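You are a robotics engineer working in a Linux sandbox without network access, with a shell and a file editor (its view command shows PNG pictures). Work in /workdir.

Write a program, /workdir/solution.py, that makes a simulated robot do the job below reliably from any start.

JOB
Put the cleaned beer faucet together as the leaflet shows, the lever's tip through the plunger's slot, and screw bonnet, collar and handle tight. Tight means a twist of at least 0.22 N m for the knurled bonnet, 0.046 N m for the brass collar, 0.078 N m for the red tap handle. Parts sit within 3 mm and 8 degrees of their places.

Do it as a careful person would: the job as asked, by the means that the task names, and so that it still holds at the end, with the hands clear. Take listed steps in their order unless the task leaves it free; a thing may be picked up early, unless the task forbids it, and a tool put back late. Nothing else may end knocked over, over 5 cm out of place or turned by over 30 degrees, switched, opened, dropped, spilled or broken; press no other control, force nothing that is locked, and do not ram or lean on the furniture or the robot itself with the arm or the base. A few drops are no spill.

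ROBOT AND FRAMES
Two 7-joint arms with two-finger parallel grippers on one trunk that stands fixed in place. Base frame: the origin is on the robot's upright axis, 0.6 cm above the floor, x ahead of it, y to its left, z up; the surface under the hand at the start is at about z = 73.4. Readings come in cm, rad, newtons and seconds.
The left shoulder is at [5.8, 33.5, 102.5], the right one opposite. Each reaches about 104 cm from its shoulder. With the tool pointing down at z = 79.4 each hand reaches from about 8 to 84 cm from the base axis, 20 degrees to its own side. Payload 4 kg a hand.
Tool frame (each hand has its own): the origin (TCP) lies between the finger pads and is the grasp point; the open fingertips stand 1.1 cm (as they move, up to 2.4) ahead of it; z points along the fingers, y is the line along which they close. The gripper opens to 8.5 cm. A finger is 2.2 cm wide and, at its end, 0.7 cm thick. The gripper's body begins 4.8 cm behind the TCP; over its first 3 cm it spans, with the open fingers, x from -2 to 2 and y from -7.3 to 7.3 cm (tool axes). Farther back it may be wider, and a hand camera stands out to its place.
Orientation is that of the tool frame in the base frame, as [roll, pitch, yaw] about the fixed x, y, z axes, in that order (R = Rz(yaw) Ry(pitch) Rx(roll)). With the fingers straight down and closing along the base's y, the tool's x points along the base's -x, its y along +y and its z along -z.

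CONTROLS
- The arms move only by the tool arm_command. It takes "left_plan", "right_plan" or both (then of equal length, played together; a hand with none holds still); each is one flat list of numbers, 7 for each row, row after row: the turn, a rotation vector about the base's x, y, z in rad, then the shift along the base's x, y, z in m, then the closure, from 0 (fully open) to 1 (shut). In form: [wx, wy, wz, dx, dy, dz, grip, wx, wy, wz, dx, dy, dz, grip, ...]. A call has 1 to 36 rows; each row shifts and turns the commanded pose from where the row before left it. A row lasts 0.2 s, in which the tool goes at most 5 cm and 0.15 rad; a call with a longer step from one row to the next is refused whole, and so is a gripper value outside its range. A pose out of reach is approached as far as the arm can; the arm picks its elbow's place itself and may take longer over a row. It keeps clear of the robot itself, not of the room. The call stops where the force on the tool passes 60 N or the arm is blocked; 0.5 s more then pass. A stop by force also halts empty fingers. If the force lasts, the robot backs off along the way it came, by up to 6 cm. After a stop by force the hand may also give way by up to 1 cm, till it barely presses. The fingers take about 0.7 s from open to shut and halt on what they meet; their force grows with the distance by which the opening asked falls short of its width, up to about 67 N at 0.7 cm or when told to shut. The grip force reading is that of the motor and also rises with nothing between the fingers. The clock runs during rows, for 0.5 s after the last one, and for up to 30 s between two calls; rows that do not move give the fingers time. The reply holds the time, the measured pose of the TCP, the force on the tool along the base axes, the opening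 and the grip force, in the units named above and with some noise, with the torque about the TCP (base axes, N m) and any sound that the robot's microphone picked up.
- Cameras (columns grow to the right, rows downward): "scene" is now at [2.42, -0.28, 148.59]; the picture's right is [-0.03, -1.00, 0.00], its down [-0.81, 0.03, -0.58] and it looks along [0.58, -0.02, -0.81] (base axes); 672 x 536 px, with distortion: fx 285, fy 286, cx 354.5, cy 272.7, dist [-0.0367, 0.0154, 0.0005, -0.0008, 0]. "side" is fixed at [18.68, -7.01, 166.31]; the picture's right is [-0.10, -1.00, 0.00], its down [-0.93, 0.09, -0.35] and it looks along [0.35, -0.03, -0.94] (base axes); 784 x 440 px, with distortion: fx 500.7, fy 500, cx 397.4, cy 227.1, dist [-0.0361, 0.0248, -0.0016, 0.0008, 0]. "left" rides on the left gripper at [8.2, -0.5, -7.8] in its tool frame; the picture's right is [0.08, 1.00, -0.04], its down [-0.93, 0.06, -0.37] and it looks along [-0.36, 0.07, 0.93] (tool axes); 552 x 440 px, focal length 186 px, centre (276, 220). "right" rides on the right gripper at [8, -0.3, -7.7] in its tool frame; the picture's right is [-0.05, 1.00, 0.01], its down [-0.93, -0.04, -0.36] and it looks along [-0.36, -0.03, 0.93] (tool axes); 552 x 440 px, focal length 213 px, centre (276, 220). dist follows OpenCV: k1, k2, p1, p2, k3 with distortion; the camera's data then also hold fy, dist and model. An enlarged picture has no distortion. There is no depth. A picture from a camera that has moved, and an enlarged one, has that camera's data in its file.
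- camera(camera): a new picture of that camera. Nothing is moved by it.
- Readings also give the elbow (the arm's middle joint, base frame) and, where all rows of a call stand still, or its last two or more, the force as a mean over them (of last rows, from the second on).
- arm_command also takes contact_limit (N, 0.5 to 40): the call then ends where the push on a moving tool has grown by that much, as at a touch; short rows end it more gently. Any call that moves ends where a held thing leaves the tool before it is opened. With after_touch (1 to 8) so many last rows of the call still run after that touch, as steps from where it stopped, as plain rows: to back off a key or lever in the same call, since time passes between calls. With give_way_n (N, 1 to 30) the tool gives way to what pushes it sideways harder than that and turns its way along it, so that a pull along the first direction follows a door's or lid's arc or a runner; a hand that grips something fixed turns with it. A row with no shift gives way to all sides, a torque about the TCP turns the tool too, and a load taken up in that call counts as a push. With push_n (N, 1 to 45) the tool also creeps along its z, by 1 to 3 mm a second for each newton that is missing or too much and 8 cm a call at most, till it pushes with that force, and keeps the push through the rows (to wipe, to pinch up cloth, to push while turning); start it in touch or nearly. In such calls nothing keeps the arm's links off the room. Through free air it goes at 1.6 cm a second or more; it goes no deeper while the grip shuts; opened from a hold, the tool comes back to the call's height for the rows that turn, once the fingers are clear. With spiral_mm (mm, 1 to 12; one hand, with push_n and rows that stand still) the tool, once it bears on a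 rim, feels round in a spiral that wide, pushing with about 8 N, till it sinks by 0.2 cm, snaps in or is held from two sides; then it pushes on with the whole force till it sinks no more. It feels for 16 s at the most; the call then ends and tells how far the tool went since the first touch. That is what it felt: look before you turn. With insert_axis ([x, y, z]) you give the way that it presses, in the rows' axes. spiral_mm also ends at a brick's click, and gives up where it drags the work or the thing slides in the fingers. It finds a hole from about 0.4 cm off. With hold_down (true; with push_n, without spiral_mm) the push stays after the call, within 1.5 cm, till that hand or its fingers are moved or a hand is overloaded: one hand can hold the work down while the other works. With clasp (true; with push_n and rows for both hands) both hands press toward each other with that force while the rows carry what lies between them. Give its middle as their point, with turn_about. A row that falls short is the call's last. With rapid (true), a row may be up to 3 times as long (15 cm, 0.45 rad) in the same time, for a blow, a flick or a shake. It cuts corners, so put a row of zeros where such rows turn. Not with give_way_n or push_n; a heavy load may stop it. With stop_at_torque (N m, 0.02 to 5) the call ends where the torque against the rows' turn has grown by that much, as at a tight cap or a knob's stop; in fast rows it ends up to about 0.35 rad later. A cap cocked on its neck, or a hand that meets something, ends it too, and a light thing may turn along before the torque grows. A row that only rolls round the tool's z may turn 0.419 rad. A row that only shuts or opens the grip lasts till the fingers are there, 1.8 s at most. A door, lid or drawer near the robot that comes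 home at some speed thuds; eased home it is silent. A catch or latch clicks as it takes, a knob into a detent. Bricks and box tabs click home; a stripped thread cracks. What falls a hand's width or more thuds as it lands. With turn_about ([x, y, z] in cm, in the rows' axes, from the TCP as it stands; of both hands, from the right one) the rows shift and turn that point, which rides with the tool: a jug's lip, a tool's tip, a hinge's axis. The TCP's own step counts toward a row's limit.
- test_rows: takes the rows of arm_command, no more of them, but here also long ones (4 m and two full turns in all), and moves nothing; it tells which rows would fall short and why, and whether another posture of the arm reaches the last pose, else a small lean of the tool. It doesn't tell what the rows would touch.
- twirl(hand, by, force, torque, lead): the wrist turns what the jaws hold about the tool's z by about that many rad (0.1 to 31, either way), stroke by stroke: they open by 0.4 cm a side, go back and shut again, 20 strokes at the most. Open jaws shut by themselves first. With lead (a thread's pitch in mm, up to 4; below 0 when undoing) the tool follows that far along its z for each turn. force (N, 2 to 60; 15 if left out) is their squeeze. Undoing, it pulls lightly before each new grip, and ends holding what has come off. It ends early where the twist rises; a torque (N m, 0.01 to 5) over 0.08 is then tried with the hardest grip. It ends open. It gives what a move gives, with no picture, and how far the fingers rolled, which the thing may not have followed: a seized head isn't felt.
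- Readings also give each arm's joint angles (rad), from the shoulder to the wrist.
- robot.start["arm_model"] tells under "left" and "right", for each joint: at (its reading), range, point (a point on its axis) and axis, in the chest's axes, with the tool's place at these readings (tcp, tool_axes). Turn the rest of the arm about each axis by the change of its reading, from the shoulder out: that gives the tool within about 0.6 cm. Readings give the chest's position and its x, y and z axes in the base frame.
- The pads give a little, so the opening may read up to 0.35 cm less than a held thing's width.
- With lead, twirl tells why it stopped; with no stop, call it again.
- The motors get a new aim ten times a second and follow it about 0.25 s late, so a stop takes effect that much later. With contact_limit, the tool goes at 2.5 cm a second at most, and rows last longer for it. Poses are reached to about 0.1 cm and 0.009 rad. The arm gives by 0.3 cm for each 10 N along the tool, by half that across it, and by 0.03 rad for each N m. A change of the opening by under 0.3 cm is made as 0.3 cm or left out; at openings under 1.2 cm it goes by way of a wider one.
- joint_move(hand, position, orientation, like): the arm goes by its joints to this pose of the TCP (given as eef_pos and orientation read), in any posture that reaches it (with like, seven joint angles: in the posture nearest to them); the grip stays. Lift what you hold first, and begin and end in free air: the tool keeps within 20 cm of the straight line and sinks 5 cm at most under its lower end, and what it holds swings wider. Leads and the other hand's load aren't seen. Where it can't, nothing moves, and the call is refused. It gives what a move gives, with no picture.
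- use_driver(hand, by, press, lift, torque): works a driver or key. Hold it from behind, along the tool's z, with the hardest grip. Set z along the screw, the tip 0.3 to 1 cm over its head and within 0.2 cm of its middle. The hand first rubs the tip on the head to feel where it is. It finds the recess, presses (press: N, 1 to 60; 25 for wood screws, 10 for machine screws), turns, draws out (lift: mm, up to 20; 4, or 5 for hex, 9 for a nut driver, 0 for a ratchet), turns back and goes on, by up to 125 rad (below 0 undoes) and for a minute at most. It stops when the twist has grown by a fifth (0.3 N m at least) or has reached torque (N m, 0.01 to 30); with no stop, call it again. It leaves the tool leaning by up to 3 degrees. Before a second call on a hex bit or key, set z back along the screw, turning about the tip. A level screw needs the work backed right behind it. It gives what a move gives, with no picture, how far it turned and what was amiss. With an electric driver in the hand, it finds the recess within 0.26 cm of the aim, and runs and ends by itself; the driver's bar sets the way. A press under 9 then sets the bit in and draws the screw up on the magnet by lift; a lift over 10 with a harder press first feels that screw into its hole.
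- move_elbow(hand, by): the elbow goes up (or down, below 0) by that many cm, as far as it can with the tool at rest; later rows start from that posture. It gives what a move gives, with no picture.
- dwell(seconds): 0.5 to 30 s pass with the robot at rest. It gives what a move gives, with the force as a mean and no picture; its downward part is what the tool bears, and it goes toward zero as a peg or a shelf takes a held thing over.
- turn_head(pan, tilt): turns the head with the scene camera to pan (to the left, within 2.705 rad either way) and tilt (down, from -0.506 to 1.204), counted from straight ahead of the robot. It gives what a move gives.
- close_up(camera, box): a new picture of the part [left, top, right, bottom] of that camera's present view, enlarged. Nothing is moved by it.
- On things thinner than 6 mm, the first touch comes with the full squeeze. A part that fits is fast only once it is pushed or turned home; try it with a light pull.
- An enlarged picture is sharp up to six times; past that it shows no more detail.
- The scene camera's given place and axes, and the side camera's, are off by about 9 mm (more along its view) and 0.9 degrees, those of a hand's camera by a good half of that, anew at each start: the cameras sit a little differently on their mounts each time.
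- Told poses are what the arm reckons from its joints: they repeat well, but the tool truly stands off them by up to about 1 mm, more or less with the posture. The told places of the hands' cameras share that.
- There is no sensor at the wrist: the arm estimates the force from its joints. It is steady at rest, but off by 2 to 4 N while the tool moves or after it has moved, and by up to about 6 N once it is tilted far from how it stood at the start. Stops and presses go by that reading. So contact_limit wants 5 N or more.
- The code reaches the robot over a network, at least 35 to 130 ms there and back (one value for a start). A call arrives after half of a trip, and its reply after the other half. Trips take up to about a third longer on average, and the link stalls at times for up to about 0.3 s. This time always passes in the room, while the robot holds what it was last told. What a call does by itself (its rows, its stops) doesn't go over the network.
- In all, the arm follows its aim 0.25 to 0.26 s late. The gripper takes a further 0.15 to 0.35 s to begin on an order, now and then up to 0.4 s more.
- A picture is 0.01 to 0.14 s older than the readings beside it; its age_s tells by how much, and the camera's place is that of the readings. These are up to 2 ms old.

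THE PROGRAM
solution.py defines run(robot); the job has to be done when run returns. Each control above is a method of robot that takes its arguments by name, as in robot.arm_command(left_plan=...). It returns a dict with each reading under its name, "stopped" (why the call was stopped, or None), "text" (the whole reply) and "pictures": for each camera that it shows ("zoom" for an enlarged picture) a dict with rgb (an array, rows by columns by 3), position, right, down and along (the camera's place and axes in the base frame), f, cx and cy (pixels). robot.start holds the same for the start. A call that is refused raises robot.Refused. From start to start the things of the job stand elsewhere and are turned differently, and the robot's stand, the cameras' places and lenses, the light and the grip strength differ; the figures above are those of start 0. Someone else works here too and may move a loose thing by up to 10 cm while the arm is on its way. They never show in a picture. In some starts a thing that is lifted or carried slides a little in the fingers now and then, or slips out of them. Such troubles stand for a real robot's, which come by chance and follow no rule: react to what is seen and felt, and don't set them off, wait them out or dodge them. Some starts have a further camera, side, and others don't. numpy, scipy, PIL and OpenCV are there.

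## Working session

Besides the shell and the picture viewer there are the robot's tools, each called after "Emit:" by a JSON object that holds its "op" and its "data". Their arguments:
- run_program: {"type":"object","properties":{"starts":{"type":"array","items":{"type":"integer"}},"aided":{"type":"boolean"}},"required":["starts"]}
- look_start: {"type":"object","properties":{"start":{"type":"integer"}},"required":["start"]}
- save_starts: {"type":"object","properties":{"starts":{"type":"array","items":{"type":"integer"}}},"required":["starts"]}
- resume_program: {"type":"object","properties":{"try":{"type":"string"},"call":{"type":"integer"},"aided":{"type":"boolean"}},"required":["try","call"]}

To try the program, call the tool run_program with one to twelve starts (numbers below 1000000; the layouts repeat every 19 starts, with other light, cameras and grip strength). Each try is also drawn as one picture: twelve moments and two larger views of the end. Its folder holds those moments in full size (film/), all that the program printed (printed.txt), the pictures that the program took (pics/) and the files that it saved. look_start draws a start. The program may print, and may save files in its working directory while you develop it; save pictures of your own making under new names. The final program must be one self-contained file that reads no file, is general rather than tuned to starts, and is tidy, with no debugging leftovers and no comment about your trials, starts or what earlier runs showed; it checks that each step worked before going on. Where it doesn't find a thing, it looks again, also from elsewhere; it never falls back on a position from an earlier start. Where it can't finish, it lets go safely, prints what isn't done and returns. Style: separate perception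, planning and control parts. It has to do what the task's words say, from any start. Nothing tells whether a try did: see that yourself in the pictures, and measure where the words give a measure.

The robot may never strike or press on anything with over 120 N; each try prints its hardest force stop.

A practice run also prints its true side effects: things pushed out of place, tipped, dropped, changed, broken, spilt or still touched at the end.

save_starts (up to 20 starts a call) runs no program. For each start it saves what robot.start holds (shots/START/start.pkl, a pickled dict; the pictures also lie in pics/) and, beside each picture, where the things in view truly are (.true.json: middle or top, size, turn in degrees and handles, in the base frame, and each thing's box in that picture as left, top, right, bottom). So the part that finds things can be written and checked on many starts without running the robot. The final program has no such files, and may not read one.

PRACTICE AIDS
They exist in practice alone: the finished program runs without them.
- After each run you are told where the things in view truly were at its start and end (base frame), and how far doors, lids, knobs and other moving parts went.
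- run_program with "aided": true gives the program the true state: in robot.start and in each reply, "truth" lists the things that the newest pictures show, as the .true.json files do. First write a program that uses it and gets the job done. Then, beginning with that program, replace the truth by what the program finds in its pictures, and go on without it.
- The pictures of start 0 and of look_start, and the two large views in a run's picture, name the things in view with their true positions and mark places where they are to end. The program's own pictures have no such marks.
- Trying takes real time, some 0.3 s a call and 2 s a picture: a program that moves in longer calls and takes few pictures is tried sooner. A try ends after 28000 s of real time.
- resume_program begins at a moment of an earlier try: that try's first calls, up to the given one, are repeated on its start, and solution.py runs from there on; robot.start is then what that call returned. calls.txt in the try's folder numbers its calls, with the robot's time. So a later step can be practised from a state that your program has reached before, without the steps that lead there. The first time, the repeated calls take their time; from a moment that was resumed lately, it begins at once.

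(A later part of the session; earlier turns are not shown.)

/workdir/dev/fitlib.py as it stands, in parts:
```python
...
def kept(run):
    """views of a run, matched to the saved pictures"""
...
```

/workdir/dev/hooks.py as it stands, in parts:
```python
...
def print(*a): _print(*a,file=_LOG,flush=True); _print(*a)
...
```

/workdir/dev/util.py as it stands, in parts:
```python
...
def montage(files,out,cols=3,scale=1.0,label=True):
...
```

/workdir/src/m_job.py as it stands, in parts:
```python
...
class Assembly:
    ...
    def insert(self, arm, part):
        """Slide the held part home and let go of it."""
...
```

```bash
cd /workdir && cat dev/fitlib.py dev/util.py dev/m.py dev/t2.py dev/t4.py; cat layouts.txt; ls runs | tail -20; du -sh runs; df -h . | tail -1
```

```text
import sys,pickle; sys.path.insert(0,'/workdir/dev')
import glob
for _f in sorted(glob.glob('/workdir/src/[a-z]_*.py')): exec(compile(open(_f).read(),_f,'exec'))
from util import montage, load
np.set_printoptions(precision=3, suppress=True, linewidth=200)
def overlay(view,bodies,screens=(),k=1,gap=4.0,crop=None):
    im=cv2.resize(view.rgb,None,fx=k,fy=k,interpolation=cv2.INTER_CUBIC)
    allp=[]
    for b in bodies:
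        t=Trace(b,view,4,[x for x in list(bodies)+list(screens) if x is not b],gap)
        if not len(t.local): continue
        o,w=t.nearest_edges(2)
        for p,oo,ww in zip(t.pixels,o,w):
            q=(p+.5)*k-.5; allp.append(q)
            im[int(round(q[1])),int(round(q[0]))]=(0,255,0) if abs(oo)<1.2 and ww>.2 else (255,0,255)
            if k>1: cv2.circle(im,(int(round(q[0]*16)),int(round(q[1]*16))),12,(0,255,0) if abs(oo)<1.2 and ww>.2 else (255,0,255),-1,cv2.LINE_AA,4)
    if crop and allp:
        allp=np.array(allp); a=np.maximum(allp.min(0)-crop,0).astype(int); b=(allp.max(0)+crop).astype(int); im=im[a[1]:b[1],a[0]:b[0]]
    return im
def genfit(make,x0,sig,spreads=(8,5,3,2,1.5,1.5),verbose=True):
    """make(x)-> list of (body,view,error,screens). Slow generic fit, shape may depend on x."""
    from scipy.spatial import cKDTree
    x=np.array(x0,float); sig=np.array(sig,float)
    for sp in spreads:
        items=make(x); tr=[]
        for b,v,e,sc in items:
            v.mount.error=e; t=Trace(b,v,int(2*sp+2),sc); tr.append((t,)+t.nearest_edges(sp))
        J=[]
        for i in range(len(x)):
            h=sig[i]*1e-3; x2=x.copy(); x2[i]+=h; col=[]
            for (b,v,e,sc),(t,o,w),(b0,_,e0,_) in zip(make(x2),tr,items):
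                loc=t.local
                if b.solids is not b0.solids and len(loc):
                    v.mount.error=e0
                    if not hasattr(t,'idx'):
                        t.eye=b0.local(v.eye); t.sp=5*v.pixel_size(b0.position)
                        t.raw=[s.origin+s.edges((t.eye-s.origin)@s.axes,t.sp)[0]@s.axes.T for s in b0.solids if s.drawn]
                        t.idx=cKDTree(np.vstack(t.raw)).query(loc)[1]
                    raw=[]
                    for s,s0,r0 in zip([s for s in b.solids if s.drawn],[s for s in b0.solids if s.drawn],t.raw):
                        same=np.array_equal(s.origin,s0.origin) and (np.array_equal(s.profile,s0.profile) if hasattr(s,'profile') else np.array_equal(s.corners,s0.corners))
                        r=r0 if same else s.origin+s.edges((t.eye-s.origin)@s.axes,t.sp)[0]@s.axes.T
                        raw.append(r if r.shape==r0.shape and np.abs(r-r0).max(initial=0)<50*h else r0)
                    loc=np.vstack(raw)[t.idx]
                col.append(((v.project(b.at(loc),e)-t.pixels)*t.normals).sum(1)/1e-3)
            J.append(np.concatenate(col))
        J=np.array(J).T; o=np.concatenate([a[1] for a in tr]); w=np.concatenate([a[2] for a in tr])
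        d=np.zeros(len(x)); z=(x-x0)/sig
        for it in range(8):
            r=o-J@d; ww=w/(1+(r/(sp*.4))**2)**2*.1
            H=J.T@(J*ww[:,None])+np.eye(len(x)); d=np.linalg.solve(H,J.T@(ww*o)-z)
        x=x+d*sig; r=o-J@d
        if verbose: print(sp,'n',len(o),'inl',round(float((w*(abs(r)<1.2)).mean()),3),'rms',round(float(np.sqrt((ww*r*r).sum()/ww.sum())),3))
    for b,v,e,sc in make(x): v.mount.error=e
    return x,np.sqrt(np.diag(np.linalg.inv(H)))*sig
def kept(run):
    """views of a run, matched to the saved pictures"""
    import json
    from PIL import Image
    d=glob.glob(f'/workdir/runs/{run}')[0]; K=pickle.load(open(d+'/kept.pkl','rb'))
    files=sorted(glob.glob(d+'/pics/*.png'),key=lambda f:int(f.split('/')[-1].split('_')[0]))
    meta=[json.load(open(f[:-4]+'.json')) for f in files]; out=[]; used=set()
    for i,k in enumerate(K):
        for j,(f,m) in enumerate(zip(files,meta)):
            if j not in used and m['f']==k['pic']['f'] and m['cx']==k['pic']['cx'] and m['cy']==k['pic']['cy'] and np.allclose(m['position'],k['pic']['position']) and m.get('age_s')==k['pic'].get('age_s'):
                used.add(j); mt=Mount(); mt.error=k['e']; v=View(dict(k['pic'],rgb=np.array(Image.open(f).convert('RGB'))),mt)
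                v.k=k; v.tag=k['tag']; v.side=k['side']; v.width=k['w']; v.file=f; v.number=i; v.truth=k['truth']; out.append(v)
                if k['side']!='scene': v.hand=Body(gripper(round(k['w'],1)),*(k.get('hand') or (k['p'],k['R'])))
                break
    return out
QUIET=[False]
def note(*a):
    if not QUIET[0]: print('   ',*a)
def show(name,b): note('FIT',name,b.position,'x',np.round(b.axes[:,0],2),'z',b.axis,'s%.3f sup%.2f'%(b.scale,b.support),*[np.round(x,2) for x in getattr(b,'detail',())]); return b
NAMED={p.name:p for p in PARTS}
def bench_of(v):
    s=v.k['state']; b=Bench(Body(FAUCET,*s['faucet'])); b.table=s['table']
    b.stands={k:Body(dict(board=BOARD,rest=REST,leaflet=LEAFLET)[k],*x) for k,x in s['stands'].items()}
    b.loose={NAMED[k]:Body(NAMED[k].solids,*x) for k,x in s['loose'].items()}; b.fitted={NAMED[k]:x for k,x in s['fitted'].items()}
    return b
def part_of(v): return NAMED[v.tag.split(' ',1)[1]]
def held_of(v): return Body(part_of(v).solids,*v.k['state']['held']) if v.k['state']['held'] else None
import json, numpy as np
from PIL import Image
def load(p):
    d=json.load(open(p+'.json')); 
    for k in ('position','right','down','along'): d[k]=np.array(d[k],float)
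    d['rgb']=np.array(Image.open(p+'.png').convert('RGB')); return d
def ray(c,u,v):
    d=c['along']+c['right']*(u-c['cx'])/c['f']+c['down']*(v-c['cy'])/c.get('fy',c['f']); return c['position'],d/np.linalg.norm(d)
def tri(rays):
    A=np.zeros((3,3));b=np.zeros(3)
    for o,d in rays:
        M=np.eye(3)-np.outer(d,d);A+=M;b+=M@o
    p=np.linalg.solve(A,b); return p,[round(float(np.linalg.norm(np.cross(p-o,d))),3) for o,d in rays]
def montage(files,out,cols=3,scale=1.0,label=True):
    from PIL import ImageDraw
    ims=[Image.open(f).convert('RGB') if isinstance(f,str) else Image.fromarray(f) for f in files]
    w=max(i.width for i in ims);h=max(i.height for i in ims)
    w=int(w*scale);h=int(h*scale)
    W=Image.new('RGB',(w*min(cols,len(ims)),h*((len(ims)+cols-1)//cols)))
    for i,m in enumerate(ims):
        m=m.resize((int(m.width*scale),int(m.height*scale)),Image.LANCZOS)
        if label: 
            t=files[i].split('/')[-1][:-4] if isinstance(files[i],str) else str(i)
            if isinstance(label,list): t=str(label[i])
            d=ImageDraw.Draw(m); d.rectangle([0,0,6*len(t)+4,12],fill=(0,0,0)); d.text((2,0),t,fill=(255,255,0))
        W.paste(m,(w*(i%cols),h*(i//cols)))
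    W.save(out)
import sys,glob; sys.path.insert(0,'/workdir/dev')
from util import montage
# usage: m.py run cols scale ids...
run=glob.glob(f'/workdir/runs/{sys.argv[1]}*')[0]
fs=[]
for i in sys.argv[4:]:
    if '-' in i and i[0].isdigit():
        a,b=map(int,i.split('-')); fs+=[f for f in sorted(glob.glob(run+'/pics/*.png'),key=lambda f:int(f.split('/')[-1].split('_')[0])) if a<=int(f.split('/')[-1].split('_')[0])<=b]
    elif i.isdigit(): fs+=sorted(glob.glob(run+f'/pics/{int(i):03d}_*.png'))
    else: fs+=sorted(glob.glob(run+'/'+i))
montage(fs,'/workdir/tmp/m.png',int(sys.argv[2]),float(sys.argv[3])); print(len(fs))
from fitlib import *
import time,json
def truths(s):
    T={}
    for f in glob.glob(f'/workdir/shots/{s}/pics/*.true.json'):
        d=json.load(open(f)); d=d if isinstance(d,list) else d.get('things',d)
        for t in d: T[t['name']]=t
    return T
if __name__=='__main__':
  ims=[];out={}
  for s in range(int(sys.argv[1]),20,2):
    V=[v for v in kept('00[67]_start%d'%s) if v.tag=='survey']; T=truths(s); t0=time.time(); res={}
    for name,S,z,cell in (('faucet',FAUCET,FAUCET_HEIGHT,.55),('board',LOADED_BOARD,.8,.7)):
        c=[]
        for v,y in zip(V,(27,-27)):
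            for b in search([Body(S,[60,y,74+z],A) for A in yaws(40)],[v],cell,(24,32,0),np.pi/20,.045): c.append((0,b,v))
        c.sort(key=lambda a:-a[1].support-a[0]); b=c[0][1]; res[name]=b
        print(s,name,b.position,'%.0f s%.2f'%(np.degrees(heading(b.axes[:,0])),b.scale),[round(a[1].support,2) for a in c[:4]],(T['drying board']['centre'],T['drying board']['yaw']) if name=='board' and 'drying board' in T else '','%.1fs'%(time.time()-t0),flush=True)
from fitlib import *
import time
ims=[]
for s in range(20):
    K=kept('00[67]_start%d'%s)
    for side in ('left','right'):
        V=[v for v in K if v.tag=='fingers' and v.side==side]; m=Mount(); t=time.time()
        for v in V: v.mount=m
        sup=calibrate(m,[(v.width,v) for v in V]); print(s,side,m.error[:3],np.degrees(m.error[3:]),'%.2f %.1fs'%(sup,time.time()-t),[v.width for v in V])
        ims.append((sup,[overlay(v.from_tool(),[Body(pads(v.width),np.zeros(3))]) for v in V]))
ims.sort(key=lambda a:a[0]); montage(sum([a[1] for a in ims[:2]+ims[-1:]],[]),'../tmp/m.png',3,1)
START 0 ['scene', 'right', 'left', 'side'] [42.48, 17.68, 107.89] [50.55, -20.07, 103.36] [-0.035, 0.948] [285, 213, 186, 501]
   ball lever             [54.0, 7.2, 77.5] [1.4, 1.4, 6.4] -69.0 0 [74.3, 80.7] 
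   black ball washer      [48.8, 5.1, 75.4] [1.8, 1.9, 0.5] -57.0 0 [75.1, 75.6] 
   blue friction washer   [46.8, 10.1, 75.3] [1.8, 1.9, 0.3] -65.0 0 [75.1, 75.4] 
   brass collar           [50.4, 13.4, 74.6] [1.8, 1.9, 1.0] 43.0 0 [74.1, 75.1] 
   drying board           [49.4, 11.2, 74.7] [16.9, 10.9, 2.7] -69.0 0 [73.3, 76.0] 
   faucet leaflet         [82.7, -1.8, 87.2] [43.7, 20.0, 27.6] -78.0 0 [73.3, 101.0] 
   knurled bonnet         [46.1, 14.1, 75.3] [2.9, 3.0, 2.2] -115.0 0 [74.1, 76.4] 
   plunger rest           [59.9, -32.7, 74.5] [6.4, 4.4, 2.3] -103.0 0 [73.3, 75.6] 
   red tap handle         [49.7, 18.8, 78.2] [2.5, 2.5, 8.0] 97.0 0 [74.1, 82.2] 
   valve plunger          [59.7, -33.6, 75.8] [6.3, 1.9, 1.9] -103.0 0 [74.8, 76.7] 
START 1 ['scene', 'right', 'left', 'side'] [47.79, 25.87, 101.36] [43.53, -14.76, 110.0] [0.164, 0.958] [380, 186, 202, 599]
   ball lever             [55.2, 12.3, 77.3] [1.4, 1.4, 6.1] -50.0 0 [74.2, 80.3] 
   black ball washer      [51.2, 9.0, 75.2] [1.7, 1.8, 0.5] 130.0 0 [75.0, 75.5] 
   blue friction washer   [47.8, 12.9, 75.1] [1.7, 1.8, 0.3] 140.0 0 [75.0, 75.3] 
   brass collar           [50.6, 17.1, 74.5] [1.7, 1.8, 1.0] 21.0 0 [74.1, 75.0] 
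   drying board           [49.8, 14.6, 74.6] [16.2, 10.5, 2.6] -50.0 0 [73.3, 75.9] 
   knurled bonnet         [43.7, 14.9, 75.1] [2.8, 2.9, 2.1] 48.0 0 [74.1, 76.2] 
   red tap handle         [47.2, 20.5, 77.9] [2.4, 2.4, 7.7] -162.0 0 [74.1, 81.8] 
   valve plunger          [72.3, -19.2, 75.6] [6.0, 1.8, 1.8] -75.0 0 [74.7, 76.5] 
START 2 ['scene', 'right', 'left', 'side'] [47.63, 26.16, 105.54] [44.07, -13.06, 111.21] [0.091, 0.757] [327, 190, 218, 470]
   ball lever             [50.7, 13.4, 78.0] [1.4, 1.4, 6.4] -95.0 0 [74.8, 81.2] 
   black ball washer      [45.1, 13.8, 75.8] [1.8, 1.9, 0.5] -106.0 0 [75.6, 76.1] 
   blue friction washer   [45.6, 19.2, 75.7] [1.8, 1.9, 0.3] 88.0 0 [75.6, 75.9] 
   brass collar           [51.0, 20.9, 75.1] [1.8, 1.9, 1.0] 56.0 0 [74.6, 75.6] 
   drying board           [48.4, 19.1, 75.1] [17.0, 11.0, 2.7] -95.0 0 [73.8, 76.5] 
   knurled bonnet         [45.2, 23.9, 75.7] [3.0, 3.0, 2.2] -85.0 0 [74.6, 76.8] 
   plunger rest           [60.5, -27.9, 74.9] [6.4, 4.4, 2.3] -56.0 0 [73.8, 76.1] 
   red tap handle         [50.4, 26.6, 78.6] [2.5, 2.5, 8.1] -62.0 0 [74.6, 82.6] 
   valve plunger          [61.0, -28.7, 76.2] [6.3, 1.9, 1.9] -56.0 0 [75.3, 77.2] 
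START 3 ['scene', 'right', 'left', 'side'] [37.56, 2.28, 110.92] [48.5, -49.07, 105.9] [-0.349, 0.88] [370, 211, 214, 579]
   ball lever             [58.6, -14.3, 77.7] [1.5, 1.5, 6.5] -136.0 0 [74.5, 80.9] 
   black ball washer      [54.5, -10.2, 75.5] [1.8, 1.9, 0.5] -150.0 0 [75.3, 75.8] 
   blue friction washer   [58.7, -6.5, 75.4] [1.8, 1.9, 0.3] -129.0 0 [75.3, 75.6] 
   brass collar           [62.5, -8.4, 74.8] [1.8, 1.9, 1.0] 60.0 0 [74.3, 75.3] 
   drying board           [60.6, -8.4, 74.8] [17.2, 11.1, 2.7] -136.0 0 [73.5, 76.2] 
   knurled bonnet         [63.8, -2.9, 75.4] [3.0, 3.1, 2.3] -160.0 0 [74.3, 76.5] 
   plunger rest           [61.4, -44.7, 74.6] [6.5, 4.4, 2.3] -107.0 0 [73.5, 75.8] 
   red tap handle         [66.6, -6.6, 78.4] [2.5, 2.5, 8.2] 49.0 0 [74.3, 82.4] 
   scrap tray             [57.6, -73.5, 74.9] [12.2, 9.8, 2.8] -95.0 0 [73.5, 76.2] 
   valve plunger          [61.1, -45.7, 75.9] [6.4, 1.9, 1.9] -107.0 0 [75.0, 76.9] 
   white spacer           [35.3, -69.1, 75.1] [1.4, 1.5, 3.3] -83.0 0 [73.5, 76.8] 
START 4 ['scene', 'right', 'left', 'side'] [46.48, 28.12, 103.15] [42.4, -17.8, 110.38] [-0.115, 0.644] [337, 206, 188, 617]
   ball lever             [70.4, 10.3, 79.1] [1.5, 1.5, 6.8] -99.0 0 [75.7, 82.5] 
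   black ball washer      [64.4, 11.3, 76.8] [1.9, 2.0, 0.5] 113.0 0 [76.5, 77.1] 
   blue friction washer   [65.4, 16.9, 76.7] [1.9, 2.0, 0.3] 84.0 0 [76.5, 76.9] 
   brass collar           [71.5, 14.3, 76.0] [1.9, 2.0, 1.1] -95.0 0 [75.5, 76.5] 
   drying board           [68.3, 16.6, 76.1] [18.1, 11.7, 2.9] -99.0 0 [74.6, 77.5] 
   knurled bonnet         [64.9, 23.1, 76.7] [3.2, 3.2, 2.4] -153.0 0 [75.5, 77.8] 
   plunger rest           [69.4, -22.9, 75.8] [6.8, 4.7, 2.4] -65.0 0 [74.6, 77.1] 
   red tap handle         [71.9, 23.6, 79.8] [2.7, 2.7, 8.6] 175.0 0 [75.5, 84.1] 
   valve plunger          [69.9, -23.8, 77.2] [6.7, 2.0, 2.0] -65.0 0 [76.2, 78.2] 
   white spacer           [51.3, -44.8, 76.4] [1.3, 1.4, 3.5] -83.0 0 [74.6, 78.1] 
START 5 ['scene', 'right', 'left', 'side'] [44.91, 9.88, 106.01] [42.23, -18.19, 110.62] [-0.173, 1.005] [409, 180, 216, 593]
   ball lever             [73.4, 2.5, 77.9] [1.4, 1.4, 6.1] -46.0 0 [74.8, 80.9] 
   black ball washer      [69.6, -1.3, 75.8] [1.7, 1.8, 0.5] -25.0 0 [75.6, 76.0] 
   blue friction washer   [66.0, 2.5, 75.7] [1.7, 1.8, 0.3] -36.0 0 [75.6, 75.9] 
   brass collar           [69.9, 5.4, 75.1] [1.7, 1.8, 1.0] -23.0 0 [74.6, 75.6] 
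   drying board           [67.8, 4.4, 75.1] [16.3, 10.6, 2.6] -46.0 0 [73.8, 76.4] 
   knurled bonnet         [63.7, 5.5, 75.7] [2.8, 2.9, 2.1] -121.0 0 [74.6, 76.7] 
   plunger rest           [61.4, -36.1, 74.9] [6.1, 4.2, 2.2] -93.0 0 [73.8, 76.0] 
   red tap handle         [66.7, 8.9, 78.5] [2.4, 2.4, 7.8] -97.0 0 [74.6, 82.4] 
   valve plunger          [61.4, -37.0, 76.2] [6.1, 1.8, 1.8] -93.0 0 [75.3, 77.1] 
START 6 ['scene', 'right', 'left', 'side'] [50.37, 20.39, 103.61] [43.55, -14.77, 110.88] [-0.087, 0.916] [333, 196, 192, 438]
   ball lever             [55.9, 2.8, 79.2] [1.5, 1.5, 6.7] -71.0 0 [75.8, 82.6] 
   black ball washer      [48.5, 6.5, 76.9] [1.9, 2.0, 0.5] -96.0 0 [76.6, 77.2] 
   blue friction washer   [50.4, 1.0, 76.8] [1.9, 2.0, 0.3] 123.0 0 [76.6, 77.0] 
   brass collar           [52.2, 8.5, 76.1] [1.9, 2.0, 1.1] 99.0 0 [75.6, 76.6] 
   drying board           [51.3, 7.3, 76.2] [17.9, 11.6, 2.8] -71.0 0 [74.7, 77.6] 
   knurled bonnet         [45.7, 10.0, 76.8] [3.1, 3.2, 2.4] 155.0 0 [75.6, 77.9] 
   plunger rest           [59.1, -26.6, 76.0] [6.7, 4.6, 2.4] -59.0 0 [74.7, 77.2] 
   red tap handle         [51.8, 16.3, 79.9] [2.6, 2.6, 8.5] 180.0 0 [75.6, 84.1] 
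   valve plunger          [59.6, -27.4, 77.3] [6.6, 2.0, 2.0] -59.0 0 [76.3, 78.3] 
START 7 ['scene', 'right', 'left', 'side'] [46.69, 27.83, 109.61] [50.05, -21.21, 103.05] [-0.23, 1.077] [335, 176, 207, 507]
   ball lever             [61.7, 10.9, 78.9] [1.3, 1.3, 6.0] -75.0 0 [75.9, 81.9] 
   black ball washer      [56.8, 9.5, 76.9] [1.7, 1.8, 0.5] 108.0 0 [76.6, 77.1] 
   blue friction washer   [55.5, 14.6, 76.8] [1.7, 1.8, 0.3] -74.0 0 [76.6, 76.9] 
   brass collar           [61.1, 13.8, 76.2] [1.7, 1.8, 0.9] -28.0 0 [75.7, 76.6] 
   drying board           [57.9, 15.2, 76.2] [15.9, 10.3, 2.5] -75.0 0 [75.0, 77.5] 
   knurled bonnet         [53.3, 18.7, 76.8] [2.8, 2.8, 2.1] 72.0 0 [75.7, 77.8] 
   plunger rest           [50.2, -25.0, 76.0] [6.0, 4.1, 2.1] -94.0 0 [75.0, 77.1] 
   red tap handle         [60.0, 22.5, 79.5] [2.3, 2.3, 7.6] 4.0 0 [75.7, 83.3] 
   scrap tray             [54.1, -52.7, 76.4] [12.2, 9.5, 2.8] -68.0 0 [75.0, 77.7] 
   valve plunger          [50.1, -25.9, 77.2] [5.9, 1.8, 1.8] -94.0 0 [76.4, 78.1] 
   white spacer           [46.1, -44.3, 76.7] [1.4, 1.5, 3.5] -64.0 0 [75.0, 78.5] 
START 8 ['scene', 'right', 'left', 'side'] [49.46, 47.86, 107.69] [37.47, -3.27, 108.17] [0.18, 0.85] [358, 216, 176, 576]
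   ball lever             [61.5, 29.1, 78.2] [1.5, 1.5, 6.7] -60.0 0 [74.8, 81.5] 
   black ball washer      [54.6, 27.5, 75.9] [1.9, 2.0, 0.5] -101.0 0 [75.7, 76.2] 
   blue friction washer   [54.0, 33.3, 75.8] [1.9, 2.0, 0.3] 127.0 0 [75.7, 76.0] 
   brass collar           [60.2, 34.9, 75.1] [1.9, 2.0, 1.0] 128.0 0 [74.6, 75.7] 
   drying board           [56.7, 33.6, 75.2] [17.8, 11.5, 2.8] -81.0 0 [73.8, 76.6] 
   knurled bonnet         [52.9, 40.3, 75.8] [3.1, 3.2, 2.3] -177.0 0 [74.6, 77.0] 
   red tap handle         [57.5, 38.3, 78.9] [2.6, 2.6, 8.5] 166.0 0 [74.6, 83.1] 
   valve plunger          [78.0, -14.0, 76.3] [6.6, 2.0, 2.0] -100.0 0 [75.4, 77.3] 
START 9 ['scene', 'right', 'left', 'side'] [46.12, 28.65, 103.01] [52.92, -12.38, 102.74] [0.222, 1.052] [334, 197, 178, 448]
   ball lever             [57.3, 15.0, 78.9] [1.5, 1.5, 6.8] -124.0 0 [75.5, 82.3] 
   black ball washer      [52.4, 18.2, 76.6] [1.9, 2.0, 0.5] -123.0 0 [76.3, 76.9] 
   blue friction washer   [55.6, 23.2, 76.5] [1.9, 2.0, 0.3] -128.0 0 [76.3, 76.7] 
   brass collar           [58.5, 20.8, 75.8] [1.9, 2.0, 1.1] 124.0 0 [75.3, 76.3] 
   drying board           [58.1, 21.5, 75.9] [18.0, 11.6, 2.9] -124.0 0 [74.4, 77.3] 
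   faucet leaflet         [93.0, -5.6, 87.5] [41.2, 18.9, 26.0] -103.0 0 [74.4, 100.5] 
   knurled bonnet         [57.7, 26.3, 76.5] [3.1, 3.2, 2.4] 64.0 0 [75.3, 77.6] 
   plunger rest           [52.6, -15.7, 75.7] [6.8, 4.7, 2.4] -44.0 0 [74.4, 76.9] 
   red tap handle         [62.8, 22.6, 79.6] [2.6, 2.6, 8.6] -134.0 0 [75.3, 83.9] 
   valve plunger          [53.3, -16.4, 77.0] [6.7, 2.0, 2.0] -44.0 0 [76.0, 78.0] 
   white spacer           [43.5, -45.6, 76.2] [1.4, 1.5, 3.5] -84.0 0 [74.4, 77.9] 
START 10 ['scene', 'right', 'left', 'side'] [51.31, 36.0, 102.68] [44.71, -10.71, 112.59] [0.209, 0.74] [337, 213, 197, 464]
   ball lever             [60.3, 22.6, 78.0] [1.3, 1.3, 6.0] -79.0 0 [75.0, 81.0] 
   black ball washer      [54.1, 26.6, 76.0] [1.7, 1.8, 0.5] -79.0 0 [75.8, 76.2] 
   blue friction washer   [55.2, 21.8, 75.9] [1.7, 1.8, 0.3] -84.0 0 [75.8, 76.1] 
   brass collar           [60.6, 25.6, 75.3] [1.7, 1.8, 0.9] 105.0 0 [74.8, 75.8] 
   drying board           [56.7, 27.2, 75.4] [15.8, 10.2, 2.5] -79.0 0 [74.1, 76.6] 
   knurled bonnet         [52.3, 31.9, 75.9] [2.8, 2.8, 2.1] 152.0 0 [74.8, 76.9] 
   plunger rest           [56.0, -18.7, 75.2] [6.0, 4.1, 2.1] -103.0 0 [74.1, 76.2] 
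   red tap handle         [59.6, 32.7, 78.6] [2.3, 2.3, 7.5] 99.0 0 [74.8, 82.4] 
   valve plunger          [55.8, -19.6, 76.4] [5.9, 1.8, 1.8] -103.0 0 [75.5, 77.3] 
START 11 ['scene', 'right', 'left', 'side'] [42.39, 17.91, 112.73] [51.42, -17.58, 103.8] [-0.127, 0.82] [340, 208, 190, 464]
   ball lever             [74.7, 6.2, 78.8] [1.6, 1.6, 6.9] -73.0 0 [75.4, 82.3] 
   black ball washer      [68.8, 4.4, 76.5] [1.9, 2.0, 0.5] 106.0 0 [76.2, 76.8] 
   blue friction washer   [67.2, 10.2, 76.4] [1.9, 2.0, 0.3] -68.0 0 [76.2, 76.6] 
   brass collar           [71.7, 12.5, 75.7] [1.9, 2.0, 1.1] -123.0 0 [75.2, 76.2] 
   drying board           [70.1, 11.0, 75.8] [18.3, 11.8, 2.9] -73.0 0 [74.3, 77.2] 
   faucet leaflet         [89.7, -20.0, 87.1] [40.6, 18.6, 25.7] -110.0 0 [74.3, 100.0] 
   knurled bonnet         [66.0, 14.3, 76.4] [3.2, 3.3, 2.4] 160.0 0 [75.2, 77.6] 
   plunger rest           [56.2, -29.3, 75.5] [6.9, 4.7, 2.5] -109.0 0 [74.3, 76.8] 
   red tap handle         [70.9, 19.3, 79.5] [2.7, 2.7, 8.7] -166.0 0 [75.2, 83.9] 
   valve plunger          [55.9, -30.3, 76.9] [6.8, 2.0, 2.0] -109.0 0 [75.9, 78.0] 
START 12 ['scene', 'right', 'left', 'side'] [49.22, 23.03, 103.82] [51.63, -16.84, 103.94] [0.016, 0.887] [315, 185, 221, 577]
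   ball lever             [64.3, 6.8, 77.7] [1.4, 1.4, 6.1] -111.0 0 [74.7, 80.8] 
   black ball washer      [59.3, 8.9, 75.7] [1.7, 1.8, 0.5] 72.0 0 [75.5, 75.9] 
   blue friction washer   [61.1, 13.7, 75.6] [1.7, 1.8, 0.3] -100.0 0 [75.5, 75.8] 
   brass collar           [67.4, 11.8, 75.0] [1.7, 1.8, 0.9] 108.0 0 [74.5, 75.5] 
   drying board           [63.7, 12.7, 75.0] [16.1, 10.4, 2.6] -111.0 0 [73.8, 76.3] 
   knurled bonnet         [62.2, 19.6, 75.6] [2.8, 2.9, 2.1] -162.0 0 [74.5, 76.6] 
   plunger rest           [57.7, -25.5, 74.9] [6.1, 4.2, 2.2] -80.0 0 [73.8, 75.9] 
   red tap handle         [66.1, 15.1, 78.4] [2.4, 2.4, 7.7] 143.0 0 [74.5, 82.2] 
   valve plunger          [57.9, -26.4, 76.1] [6.0, 1.8, 1.8] -80.0 0 [75.2, 77.0] 
   white spacer           [44.0, -47.1, 75.5] [1.4, 1.5, 3.4] -85.0 0 [73.8, 77.2] 
START 13 ['scene', 'right', 'left', 'side'] [43.71, 32.33, 107.19] [37.08, -6.41, 112.77] [-0.059, 0.991] [273, 183, 202, 432]
   ball lever             [42.1, 13.1, 77.9] [1.5, 1.5, 6.7] -122.0 0 [74.6, 81.3] 
   black ball washer      [37.1, 16.3, 75.7] [1.9, 2.0, 0.5] -124.0 0 [75.4, 76.0] 
   blue friction washer   [40.0, 21.1, 75.6] [1.9, 2.0, 0.3] 84.0 0 [75.4, 75.8] 
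   brass collar           [43.1, 15.9, 74.9] [1.9, 2.0, 1.0] 163.0 0 [74.4, 75.4] 
   drying board           [42.6, 19.5, 75.0] [17.7, 11.4, 2.8] -122.0 0 [73.6, 76.4] 
   knurled bonnet         [44.1, 24.6, 75.6] [3.1, 3.2, 2.3] -36.0 0 [74.4, 76.7] 
   red tap handle         [48.1, 22.9, 78.6] [2.6, 2.6, 8.4] 113.0 0 [74.4, 82.8] 
   valve plunger          [59.0, -24.1, 76.1] [6.6, 2.0, 2.0] -54.0 0 [75.1, 77.1] 
START 14 ['scene', 'right', 'left', 'side'] [44.7, 11.09, 106.15] [46.35, -28.34, 105.05] [-0.386, 1.016] [356, 205, 177, 478]
   ball lever             [48.1, -3.2, 77.9] [1.5, 1.5, 6.6] -129.0 4 [74.5, 81.2] 
   black ball washer      [44.6, -0.7, 75.8] [1.9, 2.0, 0.5] -130.0 0 [75.6, 76.1] 
   blue friction washer   [48.6, 3.4, 75.7] [1.9, 2.0, 0.3] 50.0 0 [75.6, 75.9] 
   brass collar           [54.4, 1.4, 75.1] [1.9, 2.0, 1.0] -40.0 0 [74.5, 75.6] 
   drying board           [50.6, 1.4, 75.1] [17.6, 11.4, 2.8] -133.0 0 [73.7, 76.5] 
   knurled bonnet         [51.5, 6.3, 75.7] [3.1, 3.2, 2.3] 76.0 0 [74.5, 76.9] 
   plunger rest           [53.8, -36.9, 74.9] [6.6, 4.6, 2.4] -108.0 0 [73.7, 76.1] 
   red tap handle         [57.6, 5.2, 78.7] [2.6, 2.6, 8.4] 111.0 0 [74.5, 82.9] 
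   valve plunger          [53.5, -37.8, 76.2] [6.5, 2.0, 2.0] -108.0 0 [75.3, 77.2] 
START 15 ['scene', 'right', 'left', 'side'] [43.93, 13.55, 111.32] [40.15, -22.46, 110.08] [-0.075, 0.794] [326, 218, 198, 421]
   ball lever             [57.2, -1.1, 78.9] [1.4, 1.4, 6.4] -89.0 0 [75.7, 82.1] 
   black ball washer      [51.6, -1.2, 76.7] [1.8, 1.9, 0.5] -95.0 0 [76.5, 77.0] 
   blue friction washer   [51.6, 4.1, 76.6] [1.8, 1.9, 0.3] -93.0 0 [76.5, 76.8] 
   brass collar           [57.3, 3.0, 76.0] [1.8, 1.9, 1.0] -42.0 0 [75.5, 76.5] 
   drying board           [54.3, 4.3, 76.0] [16.9, 10.9, 2.7] -89.0 0 [74.7, 77.4] 
   knurled bonnet         [52.4, 9.6, 76.6] [2.9, 3.0, 2.2] 31.0 0 [75.5, 77.7] 
   plunger rest           [56.2, -38.8, 75.8] [6.4, 4.4, 2.3] -98.0 0 [74.7, 77.0] 
   red tap handle         [58.2, 9.8, 79.5] [2.5, 2.5, 8.1] 72.0 0 [75.5, 83.6] 
   valve plunger          [56.1, -39.7, 77.1] [6.3, 1.9, 1.9] -98.0 0 [76.2, 78.1] 
START 16 ['scene', 'right', 'left', 'side'] [45.11, 8.93, 104.85] [44.26, -31.53, 108.82] [-0.112, 0.843] [302, 209, 177, 599]
   ball lever             [73.1, -3.3, 78.4] [1.4, 1.4, 6.3] 7.0 0 [75.3, 81.6] 
   black ball washer      [67.9, -3.4, 76.5] [1.8, 1.9, 0.5] -69.0 0 [76.3, 76.8] 
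   blue friction washer   [66.3, 1.6, 76.4] [1.8, 1.9, 0.3] -52.0 0 [76.3, 76.6] 
   brass collar           [70.1, 3.8, 75.8] [1.8, 1.9, 1.0] -73.0 0 [75.3, 76.3] 
   drying board           [68.8, 2.5, 75.8] [16.8, 10.8, 2.7] -71.0 0 [74.5, 77.2] 
   knurled bonnet         [63.3, 6.9, 76.4] [2.9, 3.0, 2.2] 166.0 0 [75.3, 77.5] 
   plunger rest           [63.2, -37.0, 75.6] [6.3, 4.3, 2.3] -98.0 0 [74.5, 76.8] 
   red tap handle         [70.3, 9.8, 79.3] [2.5, 2.5, 8.0] -43.0 0 [75.3, 83.3] 
   valve plunger          [63.1, -37.9, 76.9] [6.2, 1.9, 1.9] -98.0 0 [76.0, 77.8] 
START 17 ['scene', 'right', 'left', 'side'] [44.81, 30.77, 105.68] [43.96, -13.31, 105.53] [-0.009, 0.963] [301, 209, 211, 402]
   ball lever             [54.6, 16.6, 78.4] [1.4, 1.4, 6.4] -58.0 0 [75.1, 81.6] 
   black ball washer      [49.9, 13.7, 76.2] [1.8, 1.9, 0.5] -44.0 0 [75.9, 76.4] 
   blue friction washer   [46.8, 18.2, 76.1] [1.8, 1.9, 0.3] -44.0 0 [75.9, 76.2] 
   brass collar           [50.8, 20.8, 75.4] [1.8, 1.9, 1.0] -24.0 0 [74.9, 75.9] 
   drying board           [49.3, 19.8, 75.5] [17.1, 11.1, 2.7] -58.0 0 [74.1, 76.8] 
   faucet leaflet         [81.1, -17.5, 88.2] [44.5, 20.4, 28.1] -93.0 0 [74.1, 102.2] 
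   knurled bonnet         [43.3, 21.7, 76.1] [3.0, 3.1, 2.2] 73.0 0 [74.9, 77.2] 
   plunger rest           [60.8, -24.3, 75.3] [6.4, 4.4, 2.3] -75.0 0 [74.1, 76.4] 
   red tap handle         [48.7, 26.0, 79.0] [2.5, 2.5, 8.2] 159.0 0 [74.9, 83.1] 
   valve plunger          [61.0, -25.2, 76.6] [6.3, 1.9, 1.9] -75.0 0 [75.6, 77.6] 
START 18 ['scene', 'right', 'left', 'side'] [47.67, 40.75, 106.47] [45.1, -8.94, 111.56] [0.23, 0.901] [278, 196, 196, 483]
   ball lever             [53.7, 24.9, 77.2] [1.4, 1.4, 6.2] -63.0 0 [74.1, 80.3] 
   black ball washer      [48.9, 22.6, 75.1] [1.8, 1.9, 0.5] -51.0 0 [74.8, 75.3] 
   blue friction washer   [46.3, 27.2, 75.0] [1.8, 1.9, 0.3] 105.0 0 [74.8, 75.1] 
   brass collar           [50.0, 30.2, 74.3] [1.8, 1.9, 1.0] -7.0 0 [73.9, 74.8] 
   drying board           [48.9, 28.5, 74.4] [16.6, 10.7, 2.6] -63.0 0 [73.1, 75.7] 
   knurled bonnet         [43.3, 32.7, 74.9] [2.9, 3.0, 2.2] -98.0 0 [73.9, 76.0] 
   plunger rest           [68.3, -15.3, 74.2] [6.2, 4.3, 2.2] -40.0 0 [73.1, 75.3] 
   red tap handle         [50.3, 34.8, 77.8] [2.4, 2.4, 7.9] 98.0 0 [73.9, 81.8] 
   valve plunger          [69.0, -15.9, 75.5] [6.1, 1.9, 1.9] -40.0 0 [74.5, 76.4] 
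START 19 ['scene', 'right', 'left', 'side'] [49.04, 23.45, 102.72] [48.27, -25.12, 106.61] [-0.182, 0.962] [356, 192, 201, 516]
   ball lever             [54.0, 7.2, 77.5] [1.4, 1.4, 6.4] -69.0 0 [74.3, 80.7] 
   black ball washer      [48.8, 5.1, 75.4] [1.8, 1.9, 0.5] -57.0 0 [75.1, 75.6] 
   blue friction washer   [46.8, 10.1, 75.3] [1.8, 1.9, 0.3] -64.0 0 [75.1, 75.4] 
   brass collar           [50.4, 13.4, 74.6] [1.8, 1.9, 1.0] 43.0 0 [74.1, 75.1] 
   drying board           [49.4, 11.2, 74.7] [16.9, 10.9, 2.7] -69.0 0 [73.3, 76.0] 
   knurled bonnet         [46.1, 14.1, 75.3] [2.9, 3.0, 2.2] -115.0 0 [74.1, 76.4] 
   plunger rest           [59.9, -32.7, 74.5] [6.4, 4.4, 2.3] -103.0 0 [73.3, 75.6] 
   red tap handle         [49.7, 18.8, 78.2] [2.5, 2.5, 8.0] 97.0 0 [74.1, 82.2] 
   valve plunger          [59.7, -33.6, 75.8] [6.3, 1.9, 1.9] -103.0 0 [74.8, 76.7] 
   white spacer           [48.6, -56.9, 75.2] [1.3, 1.4, 3.8] -56.0 0 [73.3, 77.1] 
007_start19
008_start0
009_start0
010_start0
011_start0
012_start0
013_start0
014_start0
015_start0
016_start0
017_start0
018_start11
018_start8
019_start11
019_start13
019_start16
019_start8
020_start11
020_start13
020_start8
508M	runs
/dev/vda        252G  2.1G   80G   3% /
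```

View /workdir/start0/pics/000_scene.png

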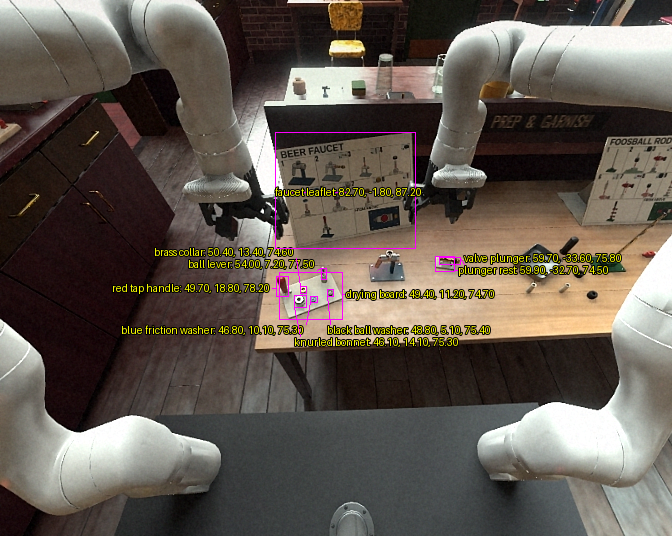

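```bash
cd /workdir/dev && export OMP_NUM_THREADS=1 && cat > /tmp/a.py <<'E'
import sys; sys.path.insert(0,'/workdir/dev')
from fitlib import *
ims=[];lab=[]
for r in ('020_start8','020_start11','020_start13'):
    V=[v for v in kept(r) if 'lever' in v.tag]
    print(r,[(v.number,v.tag) for v in V])
    for v in V[:5]:
        ims.append(v.rgb); lab.append(r[4:]+' %d'%v.number)
montage(ims,'/workdir/tmp/m.png',5,0.7,lab)
E
python3 /tmp/a.py
```

```text
020_start8 [(23, 'pick ball lever'), (24, 'pick ball lever'), (25, 'insert ball lever'), (26, 'insert ball lever'), (27, 'insert ball lever'), (28, 'insert ball lever'), (29, 'insert ball lever'), (30, 'insert ball lever'), (31, 'insert ball lever'), (32, 'insert ball lever'), (33, 'insert ball lever')]
020_start11 [(23, 'pick ball lever'), (24, 'pick ball lever'), (25, 'insert ball lever'), (26, 'insert ball lever'), (27, 'insert ball lever'), (28, 'insert ball lever')]
020_start13 [(23, 'pick ball lever'), (24, 'pick ball lever'), (25, 'insert ball lever'), (26, 'insert ball lever'), (27, 'insert ball lever'), (28, 'insert ball lever')]
```

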